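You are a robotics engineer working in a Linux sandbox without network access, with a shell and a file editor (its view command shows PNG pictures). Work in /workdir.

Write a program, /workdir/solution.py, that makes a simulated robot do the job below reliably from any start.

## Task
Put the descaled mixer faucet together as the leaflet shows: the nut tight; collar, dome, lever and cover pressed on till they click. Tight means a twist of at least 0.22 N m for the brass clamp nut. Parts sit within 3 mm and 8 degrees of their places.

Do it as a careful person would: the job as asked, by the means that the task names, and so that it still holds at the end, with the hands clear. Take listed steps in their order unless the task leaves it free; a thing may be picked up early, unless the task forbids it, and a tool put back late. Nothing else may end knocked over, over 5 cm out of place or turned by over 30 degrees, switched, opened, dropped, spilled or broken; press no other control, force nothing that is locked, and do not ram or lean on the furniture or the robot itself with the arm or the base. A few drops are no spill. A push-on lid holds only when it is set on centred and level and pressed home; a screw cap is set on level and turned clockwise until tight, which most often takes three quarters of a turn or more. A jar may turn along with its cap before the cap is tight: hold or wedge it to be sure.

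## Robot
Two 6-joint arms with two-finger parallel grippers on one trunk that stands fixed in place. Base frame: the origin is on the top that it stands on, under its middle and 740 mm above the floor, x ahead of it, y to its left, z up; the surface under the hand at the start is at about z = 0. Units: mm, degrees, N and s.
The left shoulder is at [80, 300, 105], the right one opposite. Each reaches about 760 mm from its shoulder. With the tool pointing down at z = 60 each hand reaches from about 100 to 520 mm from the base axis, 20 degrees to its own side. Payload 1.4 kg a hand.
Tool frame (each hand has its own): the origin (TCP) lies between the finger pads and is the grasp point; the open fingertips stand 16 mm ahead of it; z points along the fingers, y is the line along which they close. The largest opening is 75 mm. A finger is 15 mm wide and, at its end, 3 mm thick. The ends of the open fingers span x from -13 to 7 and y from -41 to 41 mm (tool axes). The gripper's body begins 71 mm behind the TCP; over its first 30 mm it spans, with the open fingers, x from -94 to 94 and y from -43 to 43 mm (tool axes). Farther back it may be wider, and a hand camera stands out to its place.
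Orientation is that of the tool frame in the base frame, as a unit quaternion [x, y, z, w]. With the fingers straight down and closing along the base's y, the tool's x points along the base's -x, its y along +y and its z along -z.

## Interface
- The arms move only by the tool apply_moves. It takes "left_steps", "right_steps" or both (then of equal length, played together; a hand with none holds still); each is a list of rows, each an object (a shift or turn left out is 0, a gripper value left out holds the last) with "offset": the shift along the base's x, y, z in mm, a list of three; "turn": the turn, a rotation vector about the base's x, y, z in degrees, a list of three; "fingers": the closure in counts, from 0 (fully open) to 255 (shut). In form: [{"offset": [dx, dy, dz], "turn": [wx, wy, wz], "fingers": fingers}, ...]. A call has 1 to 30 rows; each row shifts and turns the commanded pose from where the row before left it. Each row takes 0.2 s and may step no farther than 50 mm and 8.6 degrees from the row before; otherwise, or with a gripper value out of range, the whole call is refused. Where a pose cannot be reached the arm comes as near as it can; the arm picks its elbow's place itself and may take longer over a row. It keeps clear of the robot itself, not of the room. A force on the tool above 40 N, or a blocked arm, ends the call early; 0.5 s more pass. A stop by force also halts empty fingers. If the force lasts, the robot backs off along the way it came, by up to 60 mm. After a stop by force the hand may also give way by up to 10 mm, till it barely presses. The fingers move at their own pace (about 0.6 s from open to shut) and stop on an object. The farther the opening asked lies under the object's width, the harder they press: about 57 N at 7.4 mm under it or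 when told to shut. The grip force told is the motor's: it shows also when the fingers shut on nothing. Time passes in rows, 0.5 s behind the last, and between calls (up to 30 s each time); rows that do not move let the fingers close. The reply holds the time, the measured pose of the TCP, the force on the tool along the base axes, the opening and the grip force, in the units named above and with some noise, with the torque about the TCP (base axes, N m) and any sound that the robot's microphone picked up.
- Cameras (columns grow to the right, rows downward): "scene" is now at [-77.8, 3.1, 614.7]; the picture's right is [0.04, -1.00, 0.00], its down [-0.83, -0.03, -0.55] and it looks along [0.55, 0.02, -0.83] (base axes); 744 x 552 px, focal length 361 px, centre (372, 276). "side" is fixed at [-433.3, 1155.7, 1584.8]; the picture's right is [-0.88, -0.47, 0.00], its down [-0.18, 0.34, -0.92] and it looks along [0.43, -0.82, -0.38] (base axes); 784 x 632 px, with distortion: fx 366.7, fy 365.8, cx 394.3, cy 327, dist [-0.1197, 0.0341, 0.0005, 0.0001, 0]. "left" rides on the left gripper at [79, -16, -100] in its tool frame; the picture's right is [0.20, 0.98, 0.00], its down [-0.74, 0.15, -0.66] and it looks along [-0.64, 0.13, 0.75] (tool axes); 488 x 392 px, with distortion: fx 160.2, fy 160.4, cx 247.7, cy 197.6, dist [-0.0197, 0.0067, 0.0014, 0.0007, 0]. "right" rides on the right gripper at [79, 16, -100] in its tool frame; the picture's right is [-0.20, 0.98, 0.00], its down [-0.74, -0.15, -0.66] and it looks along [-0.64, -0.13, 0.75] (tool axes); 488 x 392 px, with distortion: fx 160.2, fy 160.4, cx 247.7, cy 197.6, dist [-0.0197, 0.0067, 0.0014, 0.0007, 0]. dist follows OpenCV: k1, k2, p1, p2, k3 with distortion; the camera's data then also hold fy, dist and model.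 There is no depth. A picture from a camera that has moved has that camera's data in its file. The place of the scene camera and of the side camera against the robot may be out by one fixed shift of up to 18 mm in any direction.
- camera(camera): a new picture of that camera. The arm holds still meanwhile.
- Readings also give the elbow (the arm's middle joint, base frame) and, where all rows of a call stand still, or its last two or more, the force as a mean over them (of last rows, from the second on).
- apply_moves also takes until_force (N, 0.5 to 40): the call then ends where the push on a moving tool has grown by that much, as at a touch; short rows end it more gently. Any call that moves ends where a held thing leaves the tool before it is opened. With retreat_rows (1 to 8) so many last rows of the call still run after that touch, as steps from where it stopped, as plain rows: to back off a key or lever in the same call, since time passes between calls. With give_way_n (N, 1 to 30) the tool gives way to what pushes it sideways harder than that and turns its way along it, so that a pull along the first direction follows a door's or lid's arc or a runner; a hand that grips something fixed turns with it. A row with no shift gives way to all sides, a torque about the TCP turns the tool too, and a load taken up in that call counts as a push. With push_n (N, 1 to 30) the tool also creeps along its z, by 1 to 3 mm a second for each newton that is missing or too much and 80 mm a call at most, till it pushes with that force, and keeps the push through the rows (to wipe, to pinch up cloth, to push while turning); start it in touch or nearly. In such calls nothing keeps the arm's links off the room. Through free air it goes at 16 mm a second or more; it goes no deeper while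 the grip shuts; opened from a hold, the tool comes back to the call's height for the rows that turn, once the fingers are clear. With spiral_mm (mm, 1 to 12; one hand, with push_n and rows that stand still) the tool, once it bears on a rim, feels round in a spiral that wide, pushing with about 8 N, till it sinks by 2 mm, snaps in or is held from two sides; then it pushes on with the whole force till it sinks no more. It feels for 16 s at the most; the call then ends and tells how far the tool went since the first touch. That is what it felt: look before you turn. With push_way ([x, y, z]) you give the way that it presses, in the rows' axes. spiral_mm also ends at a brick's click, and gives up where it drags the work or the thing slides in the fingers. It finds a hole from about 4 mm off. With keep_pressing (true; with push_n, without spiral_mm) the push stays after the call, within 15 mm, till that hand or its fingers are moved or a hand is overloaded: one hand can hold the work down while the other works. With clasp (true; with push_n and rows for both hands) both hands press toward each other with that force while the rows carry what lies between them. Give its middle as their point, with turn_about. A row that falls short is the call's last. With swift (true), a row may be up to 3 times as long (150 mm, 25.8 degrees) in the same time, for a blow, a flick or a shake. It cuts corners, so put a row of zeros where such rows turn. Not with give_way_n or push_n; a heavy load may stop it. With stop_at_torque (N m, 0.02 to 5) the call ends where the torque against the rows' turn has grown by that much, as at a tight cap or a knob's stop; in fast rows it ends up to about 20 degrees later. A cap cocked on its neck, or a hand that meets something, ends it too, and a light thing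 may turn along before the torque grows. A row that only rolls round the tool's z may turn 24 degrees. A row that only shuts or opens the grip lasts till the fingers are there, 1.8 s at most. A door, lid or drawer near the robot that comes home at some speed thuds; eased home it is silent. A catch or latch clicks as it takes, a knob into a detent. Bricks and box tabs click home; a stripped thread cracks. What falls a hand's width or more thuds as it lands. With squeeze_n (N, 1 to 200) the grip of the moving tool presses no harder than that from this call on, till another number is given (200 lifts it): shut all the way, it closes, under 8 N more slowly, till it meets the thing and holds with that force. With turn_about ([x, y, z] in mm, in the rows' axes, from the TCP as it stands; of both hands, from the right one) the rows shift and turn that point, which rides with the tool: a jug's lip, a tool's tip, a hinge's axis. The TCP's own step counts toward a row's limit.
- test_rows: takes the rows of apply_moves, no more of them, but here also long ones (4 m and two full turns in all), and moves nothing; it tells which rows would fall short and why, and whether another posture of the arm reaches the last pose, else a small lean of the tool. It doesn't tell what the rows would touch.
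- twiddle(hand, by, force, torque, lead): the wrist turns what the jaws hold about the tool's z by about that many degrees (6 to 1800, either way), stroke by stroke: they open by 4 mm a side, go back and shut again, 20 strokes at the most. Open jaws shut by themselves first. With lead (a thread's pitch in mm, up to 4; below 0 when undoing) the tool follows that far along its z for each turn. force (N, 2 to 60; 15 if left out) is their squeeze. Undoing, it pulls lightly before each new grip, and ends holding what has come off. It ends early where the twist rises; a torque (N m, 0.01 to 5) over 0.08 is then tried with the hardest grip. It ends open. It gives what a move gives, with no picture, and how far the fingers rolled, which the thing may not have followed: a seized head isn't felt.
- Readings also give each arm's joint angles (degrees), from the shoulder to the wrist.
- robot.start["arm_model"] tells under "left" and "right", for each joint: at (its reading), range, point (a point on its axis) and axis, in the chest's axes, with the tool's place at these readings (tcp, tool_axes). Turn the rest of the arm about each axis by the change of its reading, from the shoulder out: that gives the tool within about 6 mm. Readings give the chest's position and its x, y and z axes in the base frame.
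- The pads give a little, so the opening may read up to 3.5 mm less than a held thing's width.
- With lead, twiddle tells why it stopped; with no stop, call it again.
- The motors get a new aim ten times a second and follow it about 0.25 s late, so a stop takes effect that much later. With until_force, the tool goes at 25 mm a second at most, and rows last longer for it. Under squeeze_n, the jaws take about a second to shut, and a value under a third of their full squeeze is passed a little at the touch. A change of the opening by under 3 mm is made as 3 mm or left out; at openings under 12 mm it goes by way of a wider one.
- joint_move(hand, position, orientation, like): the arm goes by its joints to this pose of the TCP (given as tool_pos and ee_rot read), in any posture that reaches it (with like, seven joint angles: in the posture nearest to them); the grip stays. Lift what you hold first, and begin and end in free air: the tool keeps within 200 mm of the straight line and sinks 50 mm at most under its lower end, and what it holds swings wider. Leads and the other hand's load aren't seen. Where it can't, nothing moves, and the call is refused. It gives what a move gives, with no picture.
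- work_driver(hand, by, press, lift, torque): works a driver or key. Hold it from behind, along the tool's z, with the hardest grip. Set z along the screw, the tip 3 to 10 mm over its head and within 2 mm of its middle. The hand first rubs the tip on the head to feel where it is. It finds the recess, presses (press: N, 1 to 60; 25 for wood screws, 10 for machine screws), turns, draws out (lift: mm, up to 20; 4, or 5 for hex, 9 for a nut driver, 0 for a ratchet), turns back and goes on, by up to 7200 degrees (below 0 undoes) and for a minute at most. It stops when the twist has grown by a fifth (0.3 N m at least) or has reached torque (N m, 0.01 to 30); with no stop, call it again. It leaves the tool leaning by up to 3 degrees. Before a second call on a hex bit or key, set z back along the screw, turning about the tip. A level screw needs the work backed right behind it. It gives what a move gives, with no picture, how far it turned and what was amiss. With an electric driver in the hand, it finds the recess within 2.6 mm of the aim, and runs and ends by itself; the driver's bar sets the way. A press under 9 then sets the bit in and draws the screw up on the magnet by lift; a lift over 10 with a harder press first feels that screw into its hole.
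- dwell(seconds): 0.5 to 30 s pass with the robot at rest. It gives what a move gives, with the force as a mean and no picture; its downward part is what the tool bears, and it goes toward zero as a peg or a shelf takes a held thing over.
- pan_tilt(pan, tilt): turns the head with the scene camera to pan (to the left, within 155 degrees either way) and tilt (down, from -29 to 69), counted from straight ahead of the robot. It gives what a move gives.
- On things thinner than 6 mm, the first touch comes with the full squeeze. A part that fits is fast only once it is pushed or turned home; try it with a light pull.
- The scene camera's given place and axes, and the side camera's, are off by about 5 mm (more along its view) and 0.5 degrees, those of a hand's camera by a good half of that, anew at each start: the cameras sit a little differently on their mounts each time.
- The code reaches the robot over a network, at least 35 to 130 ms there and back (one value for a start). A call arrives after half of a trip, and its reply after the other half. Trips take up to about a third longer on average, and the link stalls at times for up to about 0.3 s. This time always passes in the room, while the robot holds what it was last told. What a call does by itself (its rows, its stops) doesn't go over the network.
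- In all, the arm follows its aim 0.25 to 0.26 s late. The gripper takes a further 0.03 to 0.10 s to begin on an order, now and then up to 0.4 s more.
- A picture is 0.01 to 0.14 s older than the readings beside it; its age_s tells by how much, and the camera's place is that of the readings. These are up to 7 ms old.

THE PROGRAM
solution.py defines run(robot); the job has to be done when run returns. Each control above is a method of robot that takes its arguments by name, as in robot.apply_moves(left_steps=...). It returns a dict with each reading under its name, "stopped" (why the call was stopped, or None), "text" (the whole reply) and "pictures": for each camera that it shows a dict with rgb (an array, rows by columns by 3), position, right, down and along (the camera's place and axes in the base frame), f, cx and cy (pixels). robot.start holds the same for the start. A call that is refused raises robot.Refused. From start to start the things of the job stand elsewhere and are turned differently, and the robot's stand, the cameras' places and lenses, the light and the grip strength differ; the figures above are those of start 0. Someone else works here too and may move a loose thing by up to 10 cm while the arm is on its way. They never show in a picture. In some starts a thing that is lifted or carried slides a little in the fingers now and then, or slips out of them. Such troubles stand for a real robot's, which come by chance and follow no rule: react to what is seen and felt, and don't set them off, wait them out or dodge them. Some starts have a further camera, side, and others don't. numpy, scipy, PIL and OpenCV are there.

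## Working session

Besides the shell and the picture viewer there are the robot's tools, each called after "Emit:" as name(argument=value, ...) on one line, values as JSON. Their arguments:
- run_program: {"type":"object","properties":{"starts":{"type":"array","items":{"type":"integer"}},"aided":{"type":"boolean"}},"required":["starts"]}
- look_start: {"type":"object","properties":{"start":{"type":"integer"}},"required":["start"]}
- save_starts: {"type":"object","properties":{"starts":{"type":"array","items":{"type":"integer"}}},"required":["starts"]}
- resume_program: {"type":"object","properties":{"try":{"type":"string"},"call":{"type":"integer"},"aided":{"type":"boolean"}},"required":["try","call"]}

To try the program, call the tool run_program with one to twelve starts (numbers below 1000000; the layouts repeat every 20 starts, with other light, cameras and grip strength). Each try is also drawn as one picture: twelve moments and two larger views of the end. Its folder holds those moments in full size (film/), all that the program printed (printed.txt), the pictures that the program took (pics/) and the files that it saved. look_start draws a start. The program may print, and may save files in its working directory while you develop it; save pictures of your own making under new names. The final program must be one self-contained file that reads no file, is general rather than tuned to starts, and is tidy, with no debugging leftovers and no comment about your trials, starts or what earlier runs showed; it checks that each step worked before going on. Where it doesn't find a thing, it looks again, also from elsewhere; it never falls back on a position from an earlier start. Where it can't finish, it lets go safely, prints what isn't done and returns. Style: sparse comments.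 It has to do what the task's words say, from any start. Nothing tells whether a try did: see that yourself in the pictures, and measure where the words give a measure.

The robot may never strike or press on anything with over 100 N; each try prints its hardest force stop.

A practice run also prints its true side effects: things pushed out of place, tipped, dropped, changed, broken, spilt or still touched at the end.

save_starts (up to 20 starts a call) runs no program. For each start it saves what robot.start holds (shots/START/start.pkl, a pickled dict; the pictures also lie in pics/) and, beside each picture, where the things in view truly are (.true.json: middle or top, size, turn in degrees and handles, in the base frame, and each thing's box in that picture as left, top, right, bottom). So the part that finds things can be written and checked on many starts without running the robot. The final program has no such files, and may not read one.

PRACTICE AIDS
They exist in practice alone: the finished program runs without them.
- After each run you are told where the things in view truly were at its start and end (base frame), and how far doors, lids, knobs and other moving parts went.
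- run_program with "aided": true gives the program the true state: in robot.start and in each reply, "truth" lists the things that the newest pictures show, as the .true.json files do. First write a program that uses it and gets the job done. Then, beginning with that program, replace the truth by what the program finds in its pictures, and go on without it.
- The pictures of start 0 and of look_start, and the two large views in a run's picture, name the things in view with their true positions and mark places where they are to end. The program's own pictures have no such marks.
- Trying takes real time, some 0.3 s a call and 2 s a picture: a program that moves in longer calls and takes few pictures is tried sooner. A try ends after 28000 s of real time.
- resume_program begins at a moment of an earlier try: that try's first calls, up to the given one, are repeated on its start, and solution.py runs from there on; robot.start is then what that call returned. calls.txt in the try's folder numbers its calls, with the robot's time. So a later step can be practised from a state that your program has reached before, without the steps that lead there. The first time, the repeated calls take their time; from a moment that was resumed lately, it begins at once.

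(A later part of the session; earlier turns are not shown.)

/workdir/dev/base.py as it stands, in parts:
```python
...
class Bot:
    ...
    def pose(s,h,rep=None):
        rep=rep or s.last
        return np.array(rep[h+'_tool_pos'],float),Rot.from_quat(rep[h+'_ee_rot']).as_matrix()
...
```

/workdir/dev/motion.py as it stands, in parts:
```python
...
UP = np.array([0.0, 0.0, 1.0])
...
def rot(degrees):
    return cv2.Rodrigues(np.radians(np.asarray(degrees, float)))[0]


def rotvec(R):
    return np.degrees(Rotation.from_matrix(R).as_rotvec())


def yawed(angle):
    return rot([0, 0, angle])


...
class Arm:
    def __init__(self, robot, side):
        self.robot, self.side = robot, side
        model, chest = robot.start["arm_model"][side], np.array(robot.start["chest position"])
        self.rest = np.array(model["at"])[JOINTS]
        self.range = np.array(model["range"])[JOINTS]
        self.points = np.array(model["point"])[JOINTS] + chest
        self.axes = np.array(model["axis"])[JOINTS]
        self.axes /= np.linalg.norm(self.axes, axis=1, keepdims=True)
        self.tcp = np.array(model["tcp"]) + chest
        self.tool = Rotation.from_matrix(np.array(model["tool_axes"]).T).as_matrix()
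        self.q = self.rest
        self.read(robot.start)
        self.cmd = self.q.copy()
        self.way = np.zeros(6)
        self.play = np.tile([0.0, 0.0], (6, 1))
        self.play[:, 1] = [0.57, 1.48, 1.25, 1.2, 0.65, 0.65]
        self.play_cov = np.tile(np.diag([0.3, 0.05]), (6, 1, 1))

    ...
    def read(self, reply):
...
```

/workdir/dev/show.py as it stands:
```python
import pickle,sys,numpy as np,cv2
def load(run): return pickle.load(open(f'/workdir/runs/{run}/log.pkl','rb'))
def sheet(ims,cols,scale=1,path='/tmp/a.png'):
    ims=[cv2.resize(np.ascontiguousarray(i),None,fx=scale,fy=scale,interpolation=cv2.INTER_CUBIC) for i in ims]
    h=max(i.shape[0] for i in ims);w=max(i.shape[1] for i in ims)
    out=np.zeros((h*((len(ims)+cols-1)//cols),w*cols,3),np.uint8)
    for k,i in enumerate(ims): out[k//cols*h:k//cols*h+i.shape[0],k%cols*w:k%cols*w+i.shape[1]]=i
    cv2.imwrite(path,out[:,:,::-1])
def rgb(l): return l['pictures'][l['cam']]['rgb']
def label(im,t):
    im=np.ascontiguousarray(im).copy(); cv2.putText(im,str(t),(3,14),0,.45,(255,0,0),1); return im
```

```bash
cd /workdir; cut -c1-420 runs/007_start10/out.txt | head -c 14000
```

```text
15 10 0 {'stopped': None, 'right hand would fall short': "row 4, 5, 6, 7, 8 (row 4: the arm would meet the robot's body; short by 6.0 mm and 0.0 degrees; no clear posture reaches the last pose from here)", 'pictures': {}} right hand would fall short: row 4, 5, 6, 7, 8 (row 4: the arm would meet the robot's body; short by 6.0 mm and 0.0 degrees; no clear posture reaches the last pose from here)
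15 10 40  right hand would fall short: row 6, 7, 8 (row 6: the arm would meet the robot's body; short by 7.0 mm and 0.0 degrees; no clear posture reaches the last pose from here; it does with the tool turned by [2.0, 30.0, 4.0] degrees about the base axes)
15 10 70  right hand would fall short: row 7, 8 (row 7: the arm would meet the robot's body; short by 8.0 mm and 0.0 degrees; no clear posture reaches the last pose from here; it does with the tool turned by [-13.0, 27.0, 4.0] degrees about the base axes)
15 10 95  right hand would fall short: row 7, 8 (row 7: the arm would meet the robot's body; short by 11.0 mm and 0.0 degrees; no clear posture reaches the last pose from here; it does with the tool turned by [-3.0, 29.0, 5.0] degrees about the base axes)
15 10 -40  right hand would fall short: row 8 (row 8: the arm would meet the robot's body; short by 4.0 mm and 0.0 degrees; no clear posture reaches the last pose from here; it does with the tool turned by [-1.0, 15.0, -2.0] degrees about the base axes)
15 10 -70  right hand would fall short: row 7, 8 (row 7: the arm would meet the robot's body; short by 10.0 mm and 0.0 degrees; no clear posture reaches the last pose from here; it does with the tool turned by [-10.0, 28.0, -5.0] degrees about the base axes)
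15 10 -95  right hand would fall short: row 7, 8 (row 7: the arm would meet the robot's body; short by 12.0 mm and 0.0 degrees; no clear posture reaches the last pose from here; it does with the tool turned by [3.0, 29.0, -5.0] degrees about the base axes)
15 28 0 {'stopped': None, 'right hand would fall short': "row 4, 5, 6, 7, 8 (row 4: the arm would meet the robot's body; short by 22.0 mm and 0.0 degrees; no clear posture reaches the last pose from here)", 'pictures': {}} right hand would fall short: row 4, 5, 6, 7, 8 (row 4: the arm would meet the robot's body; short by 22.0 mm and 0.0 degrees; no clear posture reaches the last pose from here)
15 28 40  right hand would fall short: row 6, 7, 8 (row 6: the arm would meet the robot's body; short by 8.0 mm and 0.0 degrees; no clear posture reaches the last pose from here)
15 28 70  right hand would fall short: row 7, 8 (row 7: the arm would meet the robot's body; short by 9.0 mm and 0.0 degrees; no clear posture reaches the last pose from here; it does with the tool turned by [9.0, 25.0, 14.0] degrees about the base axes)
15 28 95  right hand would fall short: row 7, 8 (row 7: the arm would meet the robot's body; short by 11.0 mm and 0.0 degrees; no clear posture reaches the last pose from here; it does with the tool turned by [-2.0, 26.0, 14.0] degrees about the base axes)
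15 28 -40  right hand would fall short: row 7, 8 (row 7: the arm would meet the robot's body; short by 11.0 mm and 0.0 degrees; no clear posture reaches the last pose from here; it does with the tool turned by [-1.0, 28.0, -10.0] degrees about the base axes)
15 28 -70  right hand would fall short: row 7, 8 (row 7: the arm would meet the robot's body; short by 12.0 mm and 0.0 degrees; no clear posture reaches the last pose from here; it does with the tool turned by [-9.0, 25.0, -14.0] degrees about the base axes)
15 28 -95  right hand would fall short: row 7, 8 (row 7: the arm would meet the robot's body; short by 11.0 mm and 0.0 degrees; no clear posture reaches the last pose from here; it does with the tool turned by [2.0, 26.0, -14.0] degrees about the base axes)
80 10 0 {'stopped': None, 'right hand would fall short': "row 6, 7, 8 (row 6: the arm would meet the robot's body; short by 17.0 mm and 0.0 degrees; no clear posture reaches the last pose from here; it does with the tool turned by [-30.0, 0.0, -5.0] degrees about the base axes)", 'pictures': {}} right hand would fall short: row 6, 7, 8 (row 6: the arm would meet the robot's body; short by 17.0 mm and 0.0 degrees; no 
80 10 40  right hand would fall short: row 8 (row 8: the arm would meet the robot's body; short by 10.0 mm and 0.0 degrees; no clear posture reaches the last pose from here; it does with the tool turned by [-10.0, 11.0, 0.0] degrees about the base axes)
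80 10 70  right hand would fall short: row 7, 8 (row 7: the arm would meet the robot's body; short by 4.0 mm and 0.0 degrees; no clear posture reaches the last pose from here)
80 10 95  right hand would fall short: row 8 (row 8: the arm would meet the robot's body; short by 23.0 mm and 0.0 degrees; no clear posture reaches the last pose from here)
80 10 -40  every row is in reach
80 10 -70  right hand would fall short: row 7, 8 (row 7: the arm would meet the robot's body; short by 4.0 mm and 0.0 degrees; no clear posture reaches the last pose from here)
80 10 -95  right hand would fall short: row 8 (row 8: the arm would meet the robot's body; short by 23.0 mm and 0.0 degrees; no clear posture reaches the last pose from here)
80 28 0 {'stopped': None, 'right hand would fall short': "row 4, 5, 6, 7, 8 (row 4: the arm would meet the robot's body; short by 22.0 mm and 0.0 degrees; no clear posture reaches the last pose from here; it does with the tool turned by [-19.0, 21.0, -10.0] degrees about the base axes)", 'pictures': {}} right hand would fall short: row 4, 5, 6, 7, 8 (row 4: the arm would meet the robot's body; short by 22.0 mm and 0.
80 28 40  right hand would fall short: row 8 (row 8: the arm would meet the robot's body; short by 14.0 mm and 0.0 degrees; no clear posture reaches the last pose from here; it does with the tool turned by [-19.0, 23.0, 0.0] degrees about the base axes)
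80 28 70  right hand would fall short: row 7, 8 (row 7: the arm would meet the robot's body; short by 11.0 mm and 0.0 degrees; no clear posture reaches the last pose from here)
80 28 95  right hand would fall short: row 8 (row 8: the arm would meet the robot's body; short by 20.0 mm and 0.0 degrees; no clear posture reaches the last pose from here)
80 28 -40  right hand would fall short: row 8 (row 8: the arm would meet the robot's body; short by 9.0 mm and 0.0 degrees; no clear posture reaches the last pose from here; it does with the tool turned by [0.0, 14.0, -5.0] degrees about the base axes)
80 28 -70  right hand would fall short: row 7, 8 (row 7: the arm would meet the robot's body; short by 10.0 mm and 0.0 degrees; no clear posture reaches the last pose from here)
80 28 -95  right hand would fall short: row 8 (row 8: the arm would meet the robot's body; short by 19.0 mm and 0.0 degrees; no clear posture reaches the last pose from here)
t 7.065938234329224
[ 250.11 -131.76   26.52] [ 249.7 -129.4   32.7] [-0.15 -0.76 -0.87  1.16 -1.02 -0.37] [ 0.8 -1.1  4.1] [-0.03, 0.21, 0.11]
[ 250.11 -131.76   23.52] [ 249.1 -129.8   29.9] [-0.12 -0.99 -0.77  1.29 -1.   -0.35] [ 1.1 -1.2  3.8] [-0.03, 0.17, 0.09]
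[ 250.11 -131.76   20.52] [ 249.6 -129.6   27. ] [-0.17 -0.9  -0.86  1.29 -1.03 -0.39] [ 1.6 -0.9  5.2] [-0.04, 0.17, 0.09]
[ 250.11 -131.76   17.52] [ 249.7 -129.5   23.4] [-0.17 -0.82 -0.77  1.12 -1.03 -0.39] [-0.6  0.1  3.9] [0.0, 0.19, 0.07]
[ 250.11 -131.76   14.52] [ 249.2 -129.4   20.7] [-0.09 -0.89 -0.82  1.32 -1.04 -0.35] [ 0.4 -2.2  4. ] [-0.03, 0.17, 0.1]
[ 250.11 -131.76   11.52] [ 249.7 -129.5   19.7] [-0.08 -1.13 -1.15  1.85 -0.85 -0.24] [-0.6 -0.6 10. ] [-0.09, 0.23, 0.07]
[ 250.11 -131.76    8.52] [ 249.8 -129.5   19.5] [-0.1  -1.5  -1.61  2.68 -0.86 -0.25] [-1.7 -1.8 13.9] [-0.13, 0.21, 0.03]
[ 250.11 -131.76    5.52] [ 249.7 -129.4   19.4] [-0.06 -1.91 -2.07  3.55 -0.85 -0.22] [-3.  -3.  16.8] [-0.14, 0.27, 0.06]
[ 250.11 -131.76    2.52] [ 249.8 -129.5   19.2] [-0.1  -2.33 -2.5   4.4  -0.86 -0.25] [-3.  -2.9 19.9] [-0.2, 0.27, 0.05]
[ 250.11 -131.76   -0.48] [ 249.6 -129.4   19. ] [-0.04 -2.81 -2.89  5.25 -0.87 -0.34] [-5.  -4.4 23.1] [-0.19, 0.24, 0.08]
[ 250.11 -131.76   -3.48] [ 249.3 -130.    16.8] [-0.09 -2.93 -3.13  5.88 -0.87 -0.35] [-5.5 -5.1 25.4] [-0.16, 0.24, 0.01]
[ 250.11 -131.76   -6.48] [ 249.3 -130.2   16.5] [-0.22 -3.45 -3.45  6.69 -1.03 -0.44] [-6.1 -6.  28.6] [-0.2, 0.26, 0.03]
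[ 250.11 -131.76   -3.48] [ 249.  -129.7   16.8] [-0.03 -3.06 -2.99  5.73 -0.9  -0.28] [-5.1 -4.9 24.6] [-0.18, 0.22, 0.06]
[ 250.11 -131.76   -0.48] [ 249.4 -130.    17.8] [-0.17 -2.94 -2.45  4.78 -0.97 -0.34] [-5.8 -5.4 22.6] [-0.2, 0.22, 0.04]
[ 250.11 -131.76    2.52] [ 249.3 -129.5   19. ] [-0.07 -2.77 -2.01  3.93 -0.97 -0.36] [-5.5 -6.2 19.4] [-0.09, 0.2, 0.06]
[ 250.11 -131.76    5.52] [ 249.6 -129.7   19.4] [-0.08 -2.32 -1.66  3.17 -0.84 -0.29] [-5.6 -6.1 16.5] [-0.02, 0.13, 0.05]
[ 250.11 -131.76    8.52] [ 249.5 -129.3   19.6] [-0.03 -2.01 -1.1   2.14 -0.91 -0.37] [-3.  -4.  13.1] [0.0, 0.09, 0.07]
[ 250.11 -131.76   11.52] [ 249.8 -129.6   19.7] [-0.1  -1.45 -0.81  1.45 -0.88 -0.4 ] [-4.4 -4.3  9.1] [0.02, 0.05, 0.04]
[ 250.11 -131.76   14.52] [ 249.6 -129.4   19.9] [-0.02 -1.08 -0.35  0.63 -0.84 -0.34] [-3.4 -2.8  7.3] [0.07, 0.01, 0.04]
[ 250.11 -131.76   17.52] [ 249.9 -129.7   20.1] [-0.1  -0.83  0.23 -0.33 -0.84 -0.46] [-2.5 -2.8  2.5] [0.08, -0.02, 0.02]
[ 250.11 -131.76   20.52] [ 249.6 -129.4   20.1] [ 0.02 -0.46  0.73 -1.19 -0.79 -0.36] [-1.5 -2.2 -0.5] [0.07, -0.07, 0.08]
[ 250.11 -131.76   23.52] [ 249.4 -129.7   20.2] [-0.04 -0.1   1.15 -1.86 -0.85 -0.36] [-2.6 -3.2 -3.5] [0.15, -0.02, 0.02]
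[ 250.11 -131.76   26.52] [ 247.8 -131.1   20.3] [-0.04  0.24  1.43 -1.83 -0.87 -0.41] [ 0.4 -2.8 -4.9] [0.12, -0.06, 0.07]
{'offset': [0, 0, -5]} 12 {'until_force': 8} [ 247.5 -131.1   20. ] [-0.8 -2.9  2. ] stopped in row 5 (right hand): the force on the tool changed by as much as was asked; the commanded pose now lies on the row's line, as far along as the tool got ["right joints allow a turn about the tool's z of: [120.0, -130.0]", "stopped in row 5 (right hand): the force on the tool changed by as much as was asked; the commanded pos
{} 3 {} [ 247.7 -131.3   20.1] [-1.8 -3.1  1.2] None ["right joints allow a turn about the tool's z of: [120.0, -130.0]"]
{'offset': [0, 0, 10]} 7 {} [ 247.4 -132.6   50.2] [ 0.3  0.2 -4.8] None ["right joints allow a turn about the tool's z of: [120.0, -130.0]"]
{'offset': [0, 0, -5]} 10 {} [ 250.3 -130.    31.1] [ 0.6 -0.3  2.9] None ["right joints allow a turn about the tool's z of: [120.0, -130.0]"]
{} 10 {'push_n': 15, 'push_way': [0, 0, -1]} [ 248.5 -131.    19.5] [-2.9 -2.  16.7] None ["right joints allow a turn about the tool's z of: [120.0, -130.0]"]
{} 3 {} [ 248.5 -131.    19.5] [-3.2 -2.5 16.6] None ["right joints allow a turn about the tool's z of: [120.0, -130.0]"]
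{'offset': [0, 0, 10]} 9 {} [ 247.1 -132.9   55.5] [ 1.1 -0.5 -4.8] None ["right joints allow a turn about the tool's z of: [120.0, -130.0]"]
{'offset': [0, 0, 40]} 13 {} [ 256.7 -126.   300.5] [-1.5 -3.9 -7.4] None ['right hand out of reach, approached as far as the arm can: row 6 (row 6: joint 4 at its end (1 is at the shoulder); short by 9.0 mm and 0.0 degrees)', "right joints allow a turn about the tool's z of: [120.0, -130.0]"]
{'offset': [0, 0, -40]} 5 {} [ 248.4 -132.7  216.4] [4.4 2.5 4.9] None ["right joints allow a turn about the tool's z of: [120.0, -130.0]"]
```

```bash
cd /workdir/dev
python3 -c "
from show import *
d=load('006_start15')
ims=[label(rgb(l)[::-1,::-1][150:],str(i)+l['tag']) for i,l in enumerate(d['log'])]
sheet(ims,3,1)
"
```

```text
(no output)
```

View /tmp/a.png

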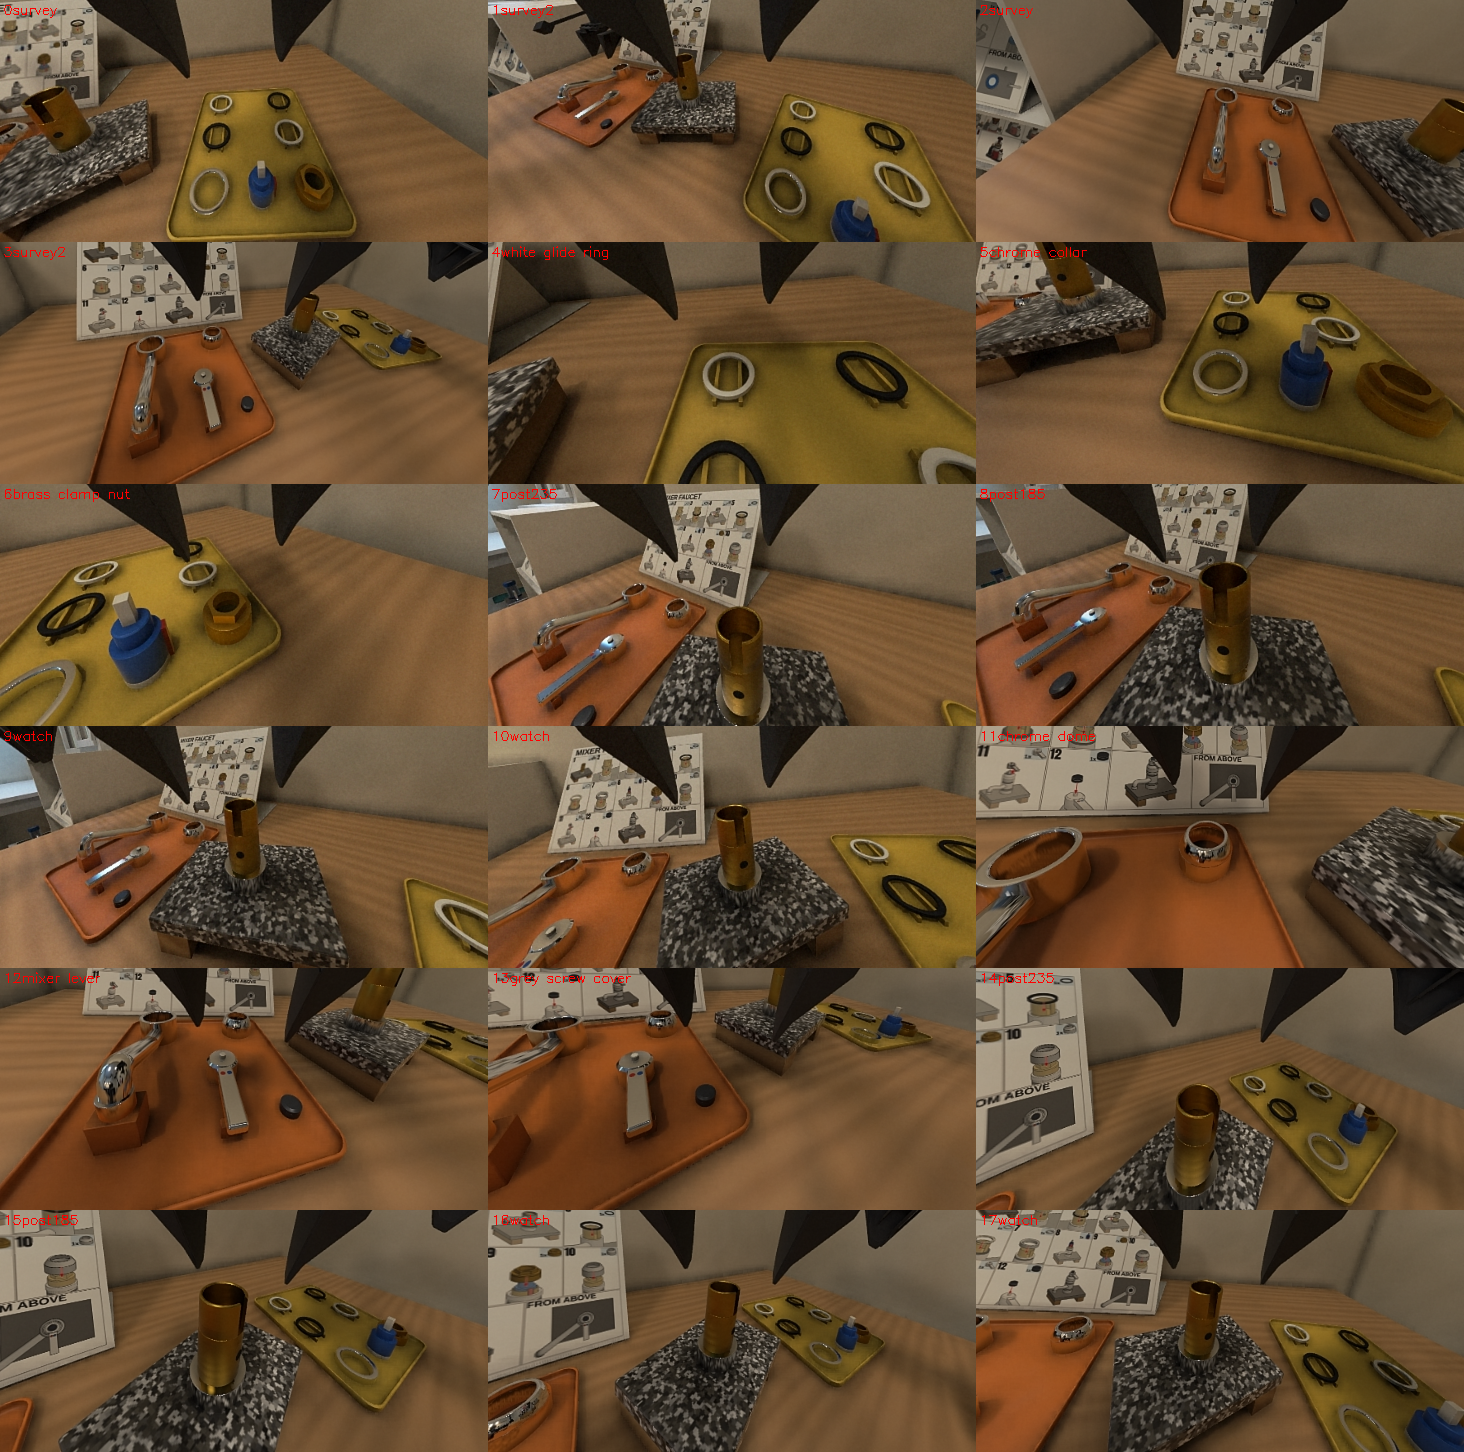

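```bash
cd /workdir/dev; cat > core.py <<'EOF'


def unit(v):
    return v / np.maximum(np.linalg.norm(v, axis=-1, keepdims=True), 1e-9)


def frame(p=(0, 0, 0), R=np.eye(3)):
    T = np.eye(4)
    T[:3, :3], T[:3, 3] = R, p
    return T


def inverse(T):
    return frame(-T[:3, :3].T @ T[:3, 3], T[:3, :3].T)


def carry(T, points):
    return np.asarray(points, float) @ T[:3, :3].T + T[:3, 3]


def nudge(x):
    return frame(x[:3], rot(x[3:6]))


class Shot:
    def __init__(self, picture):
        self.rgb = picture["rgb"]
        self.image = cv2.GaussianBlur(self.rgb.astype(np.float32), (0, 0), 0.6)
        axes = np.array([picture["right"], picture["down"], picture["along"]]).T
        self.read = frame(picture["position"], Rotation.from_matrix(axes).as_matrix())
        self.pose = self.read
        self.f = np.array([picture["f"], picture.get("fy", picture["f"])])
        self.centre = np.array([picture["cx"], picture["cy"]]) - 0.5
        self.dist = np.array(picture.get("dist", [0] * 5), float)

    def pixels(self, C):
        depth = np.maximum(C[..., 2], 1.0)
        a, b = C[..., 0] / depth, C[..., 1] / depth
        k1, k2, p1, p2 = self.dist[:4]
        r2 = np.minimum(a * a + b * b, 6.0)
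        radial = 1 + r2 * (k1 + k2 * r2)
        u = a * radial + 2 * p1 * a * b + p2 * (r2 + 2 * a * a)
        v = b * radial + 2 * p2 * a * b + p1 * (r2 + 2 * b * b)
        return np.stack([u, v], -1) * self.f + self.centre

    def project(self, P):
        return self.pixels(carry(inverse(self.pose), P))

    def holds(self, uv, margin=3):
        return ((uv > margin) & (uv < np.array(self.image.shape[1::-1]) - 1 - margin)).all(-1)

    def sample(self, uv, image=None):
        image = self.image if image is None else image
        flat = np.clip(uv, -9, 9999).astype(np.float32).reshape(len(uv), -1, 2)
        colours = cv2.remap(image, flat, None, cv2.INTER_LINEAR, borderMode=cv2.BORDER_REPLICATE)
        return colours.reshape(uv.shape[:-1] + image.shape[2:])

    def steps(self, uv, normal, look, reach):
        """The three strongest colour steps along each normal: offsets and strengths."""
        s = np.arange(-reach - 1.5, reach + 1.6, 0.5)
        tangent = normal[:, ::-1] * [1, -1]
        line = uv[:, None] + s[:, None] * normal[:, None]
        colours = sum(self.sample(line + k * tangent[:, None]) for k in (-1.2, 0, 1.2)) / 3
        fall = (colours[:, :-3] - colours[:, 3:]) / (colours.mean((1, 2), keepdims=True) + 25)
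        signed = np.einsum("nsc,nc->ns", fall, look)
        plain = np.linalg.norm(fall @ OPPONENT.T, axis=-1)
        g = np.where(look.any(1)[:, None], signed, plain)
        before, at, after = g[:, :-2], g[:, 1:-1], g[:, 2:]
        peak = np.where((at > before) & (at >= after) & (at > 0), at, 0)
        offset = s[2:-3] + 0.25 + 0.25 * (before - after) / np.minimum(before - 2 * at + after, -1e-6)
        best = np.argsort(-peak, axis=1)[:, :3]
        peak = np.take_along_axis(peak, best, 1)
        return np.where(peak > 0, np.take_along_axis(offset, best, 1), 0), peak ** 2 / (peak ** 2 + 0.08 ** 2)


OPPONENT = np.array([[0.33, 0.33, 0.33], [0.7, 0, -0.7], [-0.6, 1.2, -0.6]])
ANY = (0, 0, 0)
PALE = (-0.2, 0, 1.0)
DARK = (-0.5, -0.5, 0)
GREY = (-0.8, 0, 1.0)
BLUE = (-0.6, 0, 0.6)
BRASS = (0.5, 0, -1.3)
YELLOW = (-0.9, 1.9, -1.0)
ORANGE = (1.3, -1.9, 0)


def edge_set(points, tangents, outward, look):
    return np.hstack([np.broadcast_to(a, points.shape) for a in (points, tangents, outward, look)])


def rim(r, z, look, arc="all", side=1, n=None):
    def edges(eye):
        count = n or int(np.clip(2.2 * r, 14, 56))
        a = np.arange(count) * 2 * np.pi / count
        radial = np.stack([np.cos(a), np.sin(a), 0 * a], 1)
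        facing = radial[:, :2] @ unit(eye[:2]) - min(0.9, r / np.linalg.norm(eye[:2]))
        keep = {"all": facing < 9, "near": facing > 0, "far": facing < 0}[arc]
        return edge_set(r * radial + z * UP, np.cross(UP, radial), side * radial, look), keep
    return edges


def wall(r0, z0, r1, z1, look, n=None):
    def edges(eye):
        slope = (r1 - r0) / (z1 - z0)
        spread = np.arccos(np.clip((r0 + slope * (eye[2] - z0)) / np.linalg.norm(eye[:2]), -1, 1))
        count = n or max(2, int(abs(z1 - z0) / 2.5))
        k = (np.arange(count)[:, None] + 0.5) / count
        sets = []
        for a in np.arctan2(eye[1], eye[0]) + np.array([spread, -spread]):
            radial = np.array([np.cos(a), np.sin(a), 0])
            start, end = r0 * radial + z0 * UP, r1 * radial + z1 * UP
            sets.append(edge_set(start + k * (end - start), unit(end - start), radial, look))
        return np.vstack(sets), np.full(2 * count, 0 < spread < np.pi)
    return edges


def block(corners, z0, z1, look, spacing=3.0, creases=None, base=True):
    """Outline of an upright convex prism; corners run anticlockwise."""
    corners = np.c_[corners, np.zeros(len(corners))]
    following = np.roll(corners, -1, 0)
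    normals = np.cross(unit(following - corners), UP)

    def edges(eye):
        seen = ((eye - corners) * normals).sum(1) > 0
        sets, keep = [], []

        def add(a, b, outward, shown, colour=look):
            count = max(1, int(round(np.linalg.norm(b - a) / spacing)))
            sets.append(edge_set(a + (np.arange(count)[:, None] + 0.5) / count * (b - a), unit(b - a), outward, colour))
            keep.append(np.full(count, shown))
        for i, (a, b, normal) in enumerate(zip(corners, following, normals)):
            above = eye[2] > z1
            add(a + z1 * UP, b + z1 * UP, normal + UP * 0.01 if above and not seen[i] else UP, seen[i] != above)
            if creases is not None:
                add(a + z1 * UP, b + z1 * UP, normal, seen[i] and above, creases)
            if base:
                add(a + z0 * UP, b + z0 * UP, -UP, seen[i])
            add(a + z0 * UP, a + z1 * UP, unit(normal + normals[i - 1]), seen[i] != seen[i - 1])
        return np.vstack(sets), np.concatenate(keep)
    return edges


def oblong(x0, x1, y0, y1, radius=0):
    if not radius:
        return np.array([[x1, y1], [x0, y1], [x0, y0], [x1, y0]], float)
    a = np.radians(np.arange(4)[:, None] * 90 + [0, 30, 60, 90])
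    centres = oblong(x0 + radius, x1 - radius, y0 + radius, y1 - radius)
    return (centres[:, None] + radius * np.stack([np.cos(a), np.sin(a)], -1)).reshape(-1, 2)


def tube(r_in, r_out, z0, z1):
    def inside(P):
        r = np.hypot(P[..., 0], P[..., 1])
        return (r > r_in + 0.4 * (r_in > 0) - 1e-6) & (r < r_out - 0.4) & (P[..., 2] > z0 + 0.4) & (P[..., 2] < z1 - 0.4)
    return inside


def brick(x0, x1, y0, y1, z0, z1):
    return lambda P: ((P > np.array([x0, y0, z0]) + 0.4) & (P < np.array([x1, y1, z1]) - 0.4)).all(-1)


RAY = np.r_[np.arange(1, 12, 1.0), np.arange(12, 60, 2.0), np.arange(60, 260, 4.0)]


def hidden(points, solids):
    """Which points (camera frame) lie behind the solids, given as (test, pose in the camera)."""
    distance = np.linalg.norm(points, axis=1)[:, None]
    along = points[:, None] * np.maximum(1 - RAY / distance, 0)[..., None]
    covered = np.zeros(len(points), bool)
    for inside, T in solids:
        covered |= inside(carry(inverse(T), along)).any(1)
    return covered
EOF
cat > off.py <<'EOF'
exec(open('/workdir/dev/motion.py').read()+open('/workdir/dev/core.py').read())
from show import *
np.set_printoptions(precision=2,suppress=True,linewidth=200)
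from scipy.optimize import least_squares
def cam_edges(shot,items):
    """items: list of (edge fns, solids, T object->camera)"""
    out=[];keep=[]
    for fns,_,T in items:
        eye=inverse(T)[:3,3]
        for f in fns:
            E,k=f(eye); E=E.copy(); E[:,:3]=carry(T,E[:,:3]); E[:,3:6]=E[:,3:6]@T[:3,:3].T; E[:,6:9]=E[:,6:9]@T[:3,:3].T
            out.append(E);keep.append(k)
    return np.vstack(out),np.concatenate(keep)
def visible(shot,items):
    E,k=cam_edges(shot,items); uv=shot.pixels(E[:,:3]); k=k&shot.holds(uv)&(E[:,2]>20)
    k[k]=~hidden(E[k,:3],[(s,T) for _,ss,T in items for s in ss])
    k[k]=shot.sample(uv[k][:,None],shot.fm)[:,0]<.1 if k.any() else False
    t=unit(shot.pixels(E[:,:3]+.3*E[:,3:6])-uv); n=t[:,::-1]*[1,-1]
    n*=np.where(((shot.pixels(E[:,:3]+.3*E[:,6:9])-uv)*n).sum(1)<0,-1,1)[:,None]
    return E,k,uv,n
def mkshot(l):
    s=Shot(l['pictures'][l['cam']]); s.l=l
    m=np.zeros(s.rgb.shape[:2],np.float32)
    poly=np.array([[120,280],[193,180],[222,180],[228,260],[292,260],[292,160],[315,160],[400,245],[400,392],[120,392]])
    if l['cam']=='left': poly[:,0]=495-poly[:,0]
    cv2.fillPoly(m,[poly],1); s.fm=m
    return s
def offfit(shots,scene,x0,sig,reaches=(12,8,5,3,2,2),verbose=False):
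    """scene(x,i)-> items for shot i"""
    x=np.array(x0,float); sig=np.array(sig,float); xp=x.copy()
    for reach in reaches:
        M=[]
        for i,s in enumerate(shots):
            E,k,uv,n=visible(s,scene(x,i))
            off,w=s.steps(uv[k],n[k],E[k,9:],reach) if k.any() else (np.zeros((0,3)),)*2
            M.append((k,uv[k],n[k],off,w))
        def res(x,idx=None):
            return [((s.pixels(cam_edges(s,scene(x,i))[0][M[i][0],:3])-M[i][1])*M[i][2]).sum(1) if idx is None or i in idx else None for i,s in enumerate(shots)]
        r0=np.concatenate(res(x)); Jm=np.zeros((len(r0),len(x))); st=np.cumsum([0]+[m[0].sum() for m in M])
        ns=len(x)-6*len(shots)
        for j in range(len(x)):
            if sig[j]==0: continue
            y=x.copy(); y[j]+=.01
            idx=range(len(shots)) if j<ns else [(j-ns)//6]
            r=res(y,idx)
            for i in idx: Jm[st[i]:st[i+1],j]=(r[i]-r0[st[i]:st[i+1]])/.01
        off=np.vstack([m[3] for m in M]); w=np.vstack([m[4] for m in M]); dx=np.zeros(len(x)); Pi=np.diag(1/np.maximum(sig,1e-4)**2)
        for sg in np.geomspace(reach*.7,max(.45,reach*.2),8):
            e=off-(Jm@dx)[:,None]; ww=w*np.exp(-e**2/2/sg**2); ww=ww/(ww.sum(1,keepdims=True)+.15)
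            W=ww.sum(1)/max(sg,1)**2; tgt=(ww*off).sum(1)/np.maximum(ww.sum(1),1e-9)
            H=Jm.T@(Jm*W[:,None])+Pi; dx=np.linalg.solve(H,Jm.T@(W*tgt)+Pi@(xp-x))
        x=x+dx
    q=(w*np.exp(-e**2/2/.6**2)).max(1)
    return x,[q[st[i]:st[i+1]].mean() if st[i+1]>st[i] else 0 for i in range(len(shots))],np.sqrt(np.diag(np.linalg.inv(H)))
def draw(shot,items,sc=3,box=None):
    E,k,uv,n=visible(shot,items)
    im=cv2.resize(shot.rgb,None,fx=sc,fy=sc,interpolation=cv2.INTER_CUBIC)
    for u in (uv[k]+.5)*sc-.5: cv2.circle(im,(int(round(u[0])),int(round(u[1]))),1,(255,0,255),-1)
    if box is not None: im=im[max(0,int(box[1]*sc)):int(box[3]*sc),max(0,int(box[0]*sc)):int(box[2]*sc)]
    return im[::-1,::-1]
def truth(d):
    T={}
    for t in d['log'][0].get('truth',d['start'].get('truth')): T.setdefault(t['name'],[]).append(t)
    return T
def flat(t,z=0,dyaw=0): return frame([t['centre'][0],t['centre'][1],z],yawed(t['yaw']+dyaw))
EOF
cat > t2.py <<'EOF'
from off import *
# shape of slab/post and trays from many pictures
names=dict(slab1=55,slab0=35,py=10,pr=21,fr=27,fz=72,ir=18,yw=120,yh=135,yz=11,ow=120,oh=135,oz=11,ro=26.5,ri=21.5,rz=17,slot=4.5,slotz=125)
def items(S,T,C):
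    ci=inverse(C); B=ci@flat(T['faucet body'][0]); it=[]
    it.append(([block(oblong(-100,100,-70,70),S['slab0'],S['slab1'],GREY,spacing=7.7,base=False)],[brick(-100,100,-70,70,S['slab0'],S['slab1'])],B))
    it.append(([wall(S['pr'],76,S['pr'],157,BRASS,n=20),rim(S['pr'],159,BRASS,'far',n=40),rim(S['ir'],159,ANY,'all',-1,n=40),rim(S['fr'],S['fz'],ANY,n=40)],[tube(0,S['pr'],50,125),tube(S['ir'],S['pr'],120,159),tube(0,S['fr'],50,S['fz'])],B@frame([0,S['py'],0])))
    it.append(([block(oblong(-S['yw'],S['yw'],-S['yh'],S['yh'],18),0,S['yz'],YELLOW,spacing=9.7,base=False)],[],ci@flat(T['yellow tray'][0])))
    it.append(([block(oblong(-S['ow'],S['ow'],-S['oh'],S['oh'],18),0,S['oz'],ORANGE,spacing=9.7,base=False)],[],ci@flat(T['orange tray'][0])))
    for n,lk in(('white glide ring',PALE),('black seal ring',DARK)):
        for t in T[n]: it.append(([rim(S['ro'],S['rz'],lk,'far',n=30),rim(S['ro'],12,lk,'near',n=30),rim(S['ri'],S['rz'],lk,'near',-1,n=30),rim(S['ri'],12,lk,'far',-1,n=30)],[tube(S['ri'],S['ro'],12,S['rz'])],ci@flat(t)))
    return it
def coarse(s,its):
    E,k,uv,n=visible(s,its); E=E[k][::2];n=n[k][::2]; best=[]
    im=cv2.GaussianBlur(s.image,(0,0),2); g=np.arange(-8,8.1,1.33)
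    for a in g:
        for b in g:
            for c in g[2:-2:2]:
                u=s.pixels(E[:,:3]@rot([a,b,c])); A=s.sample((u-2.5*n)[:,None],im)[:,0];Bc=s.sample((u+2.5*n)[:,None],im)[:,0]
                best.append((np.tanh(((A-Bc)*E[:,9:]).sum(1)/(A.mean(1)+25)/.25).mean(),a,b,c))
    return max(best)[1:]
if __name__=='__main__':
  import sys
  res={}
  for run in sys.argv[1:]:
    d=load(run);T=truth(d); ims=[]
    for i,l in enumerate(d['log']):
        s=mkshot(l); w=coarse(s,items(names,T,s.read)); C0=s.read@nudge([0,0,0,*w])
        x,q,sd=offfit([s],lambda x,i:items(names,T,C0@nudge(x)),np.zeros(6),[10,10,10,3,3,3])
        s.pose=C0@nudge(x); res[run,i]=s.pose,q[0]
        print(i,l['tag'][:8],l['cam'],np.round(q,2),s.pose[:3,3]-s.read[:3,3],rotvec(s.pose[:3,:3]@s.read[:3,:3].T))
        ims.append(draw(s,items(names,T,s.pose),2,(0,0,488,240)))
    sheet([ims[k] for k in (0,1,2,5,8,9,15,17) if k<len(ims)],2,.8)
  pickle.dump(res,open('poses.pkl','wb'))
EOF
time python3 t2.py 006_start15
```

```text
0 survey right [0.6] [ 4.01 -6.88  0.9 ] [-1.37 -2.51  0.84]
1 survey2 right [0.58] [ 4.1   0.28 -1.99] [-0.19 -3.73  1.11]
2 survey left [0.44] [11.13  1.51 10.37] [ 0.45 -0.98 -1.35]
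3 survey2 left [0.67] [-6.13 -1.47  2.58] [-1.26 -2.51 -1.1 ]
4 white gl right [0.58] [ 0.84 -3.04 -1.67] [-1.94 -3.03  1.24]
5 chrome c right [0.53] [ 5.2  -3.01 -2.11] [-1.09 -3.25  0.75]
6 brass cl right [0.64] [ -4.86 -10.09  -1.9 ] [-3.11 -1.54  1.1 ]
7 post235 right [0.45] [14.93 10.87  7.82] [-0.76 -1.15  0.55]
8 post185 right [0.53] [11.87 11.31  4.42] [-0.75 -2.03  0.03]
9 watch right [0.54] [11.73  9.65  7.55] [-0.51 -2.16  0.02]
10 watch right [0.53] [ 6.15 10.16  5.08] [ 0.05 -1.67  0.17]
11 chrome d left [0.54] [-4.94  2.48 -1.9 ] [-0.89 -2.94 -1.04]
12 mixer le left [0.46] [9.65 4.04 1.28] [-1.13 -2.51 -2.81]
13 grey scr left [0.42] [6.9  2.99 6.05] [-1.68 -0.61 -2.46]
14 post235 left [0.52] [4.75 2.98 1.48] [-1.83 -1.25 -2.02]
15 post185 left [0.52] [2.3  2.49 0.5 ] [-1.49 -1.26 -2.58]
16 watch left [0.56] [2.47 5.   3.73] [-1.68 -1.52 -2.34]
17 watch left [0.5] [-0.48  2.19  3.31] [-2.2   0.07 -1.91]
real	0m8.694s
user	0m8.301s
sys	0m0.274s
```

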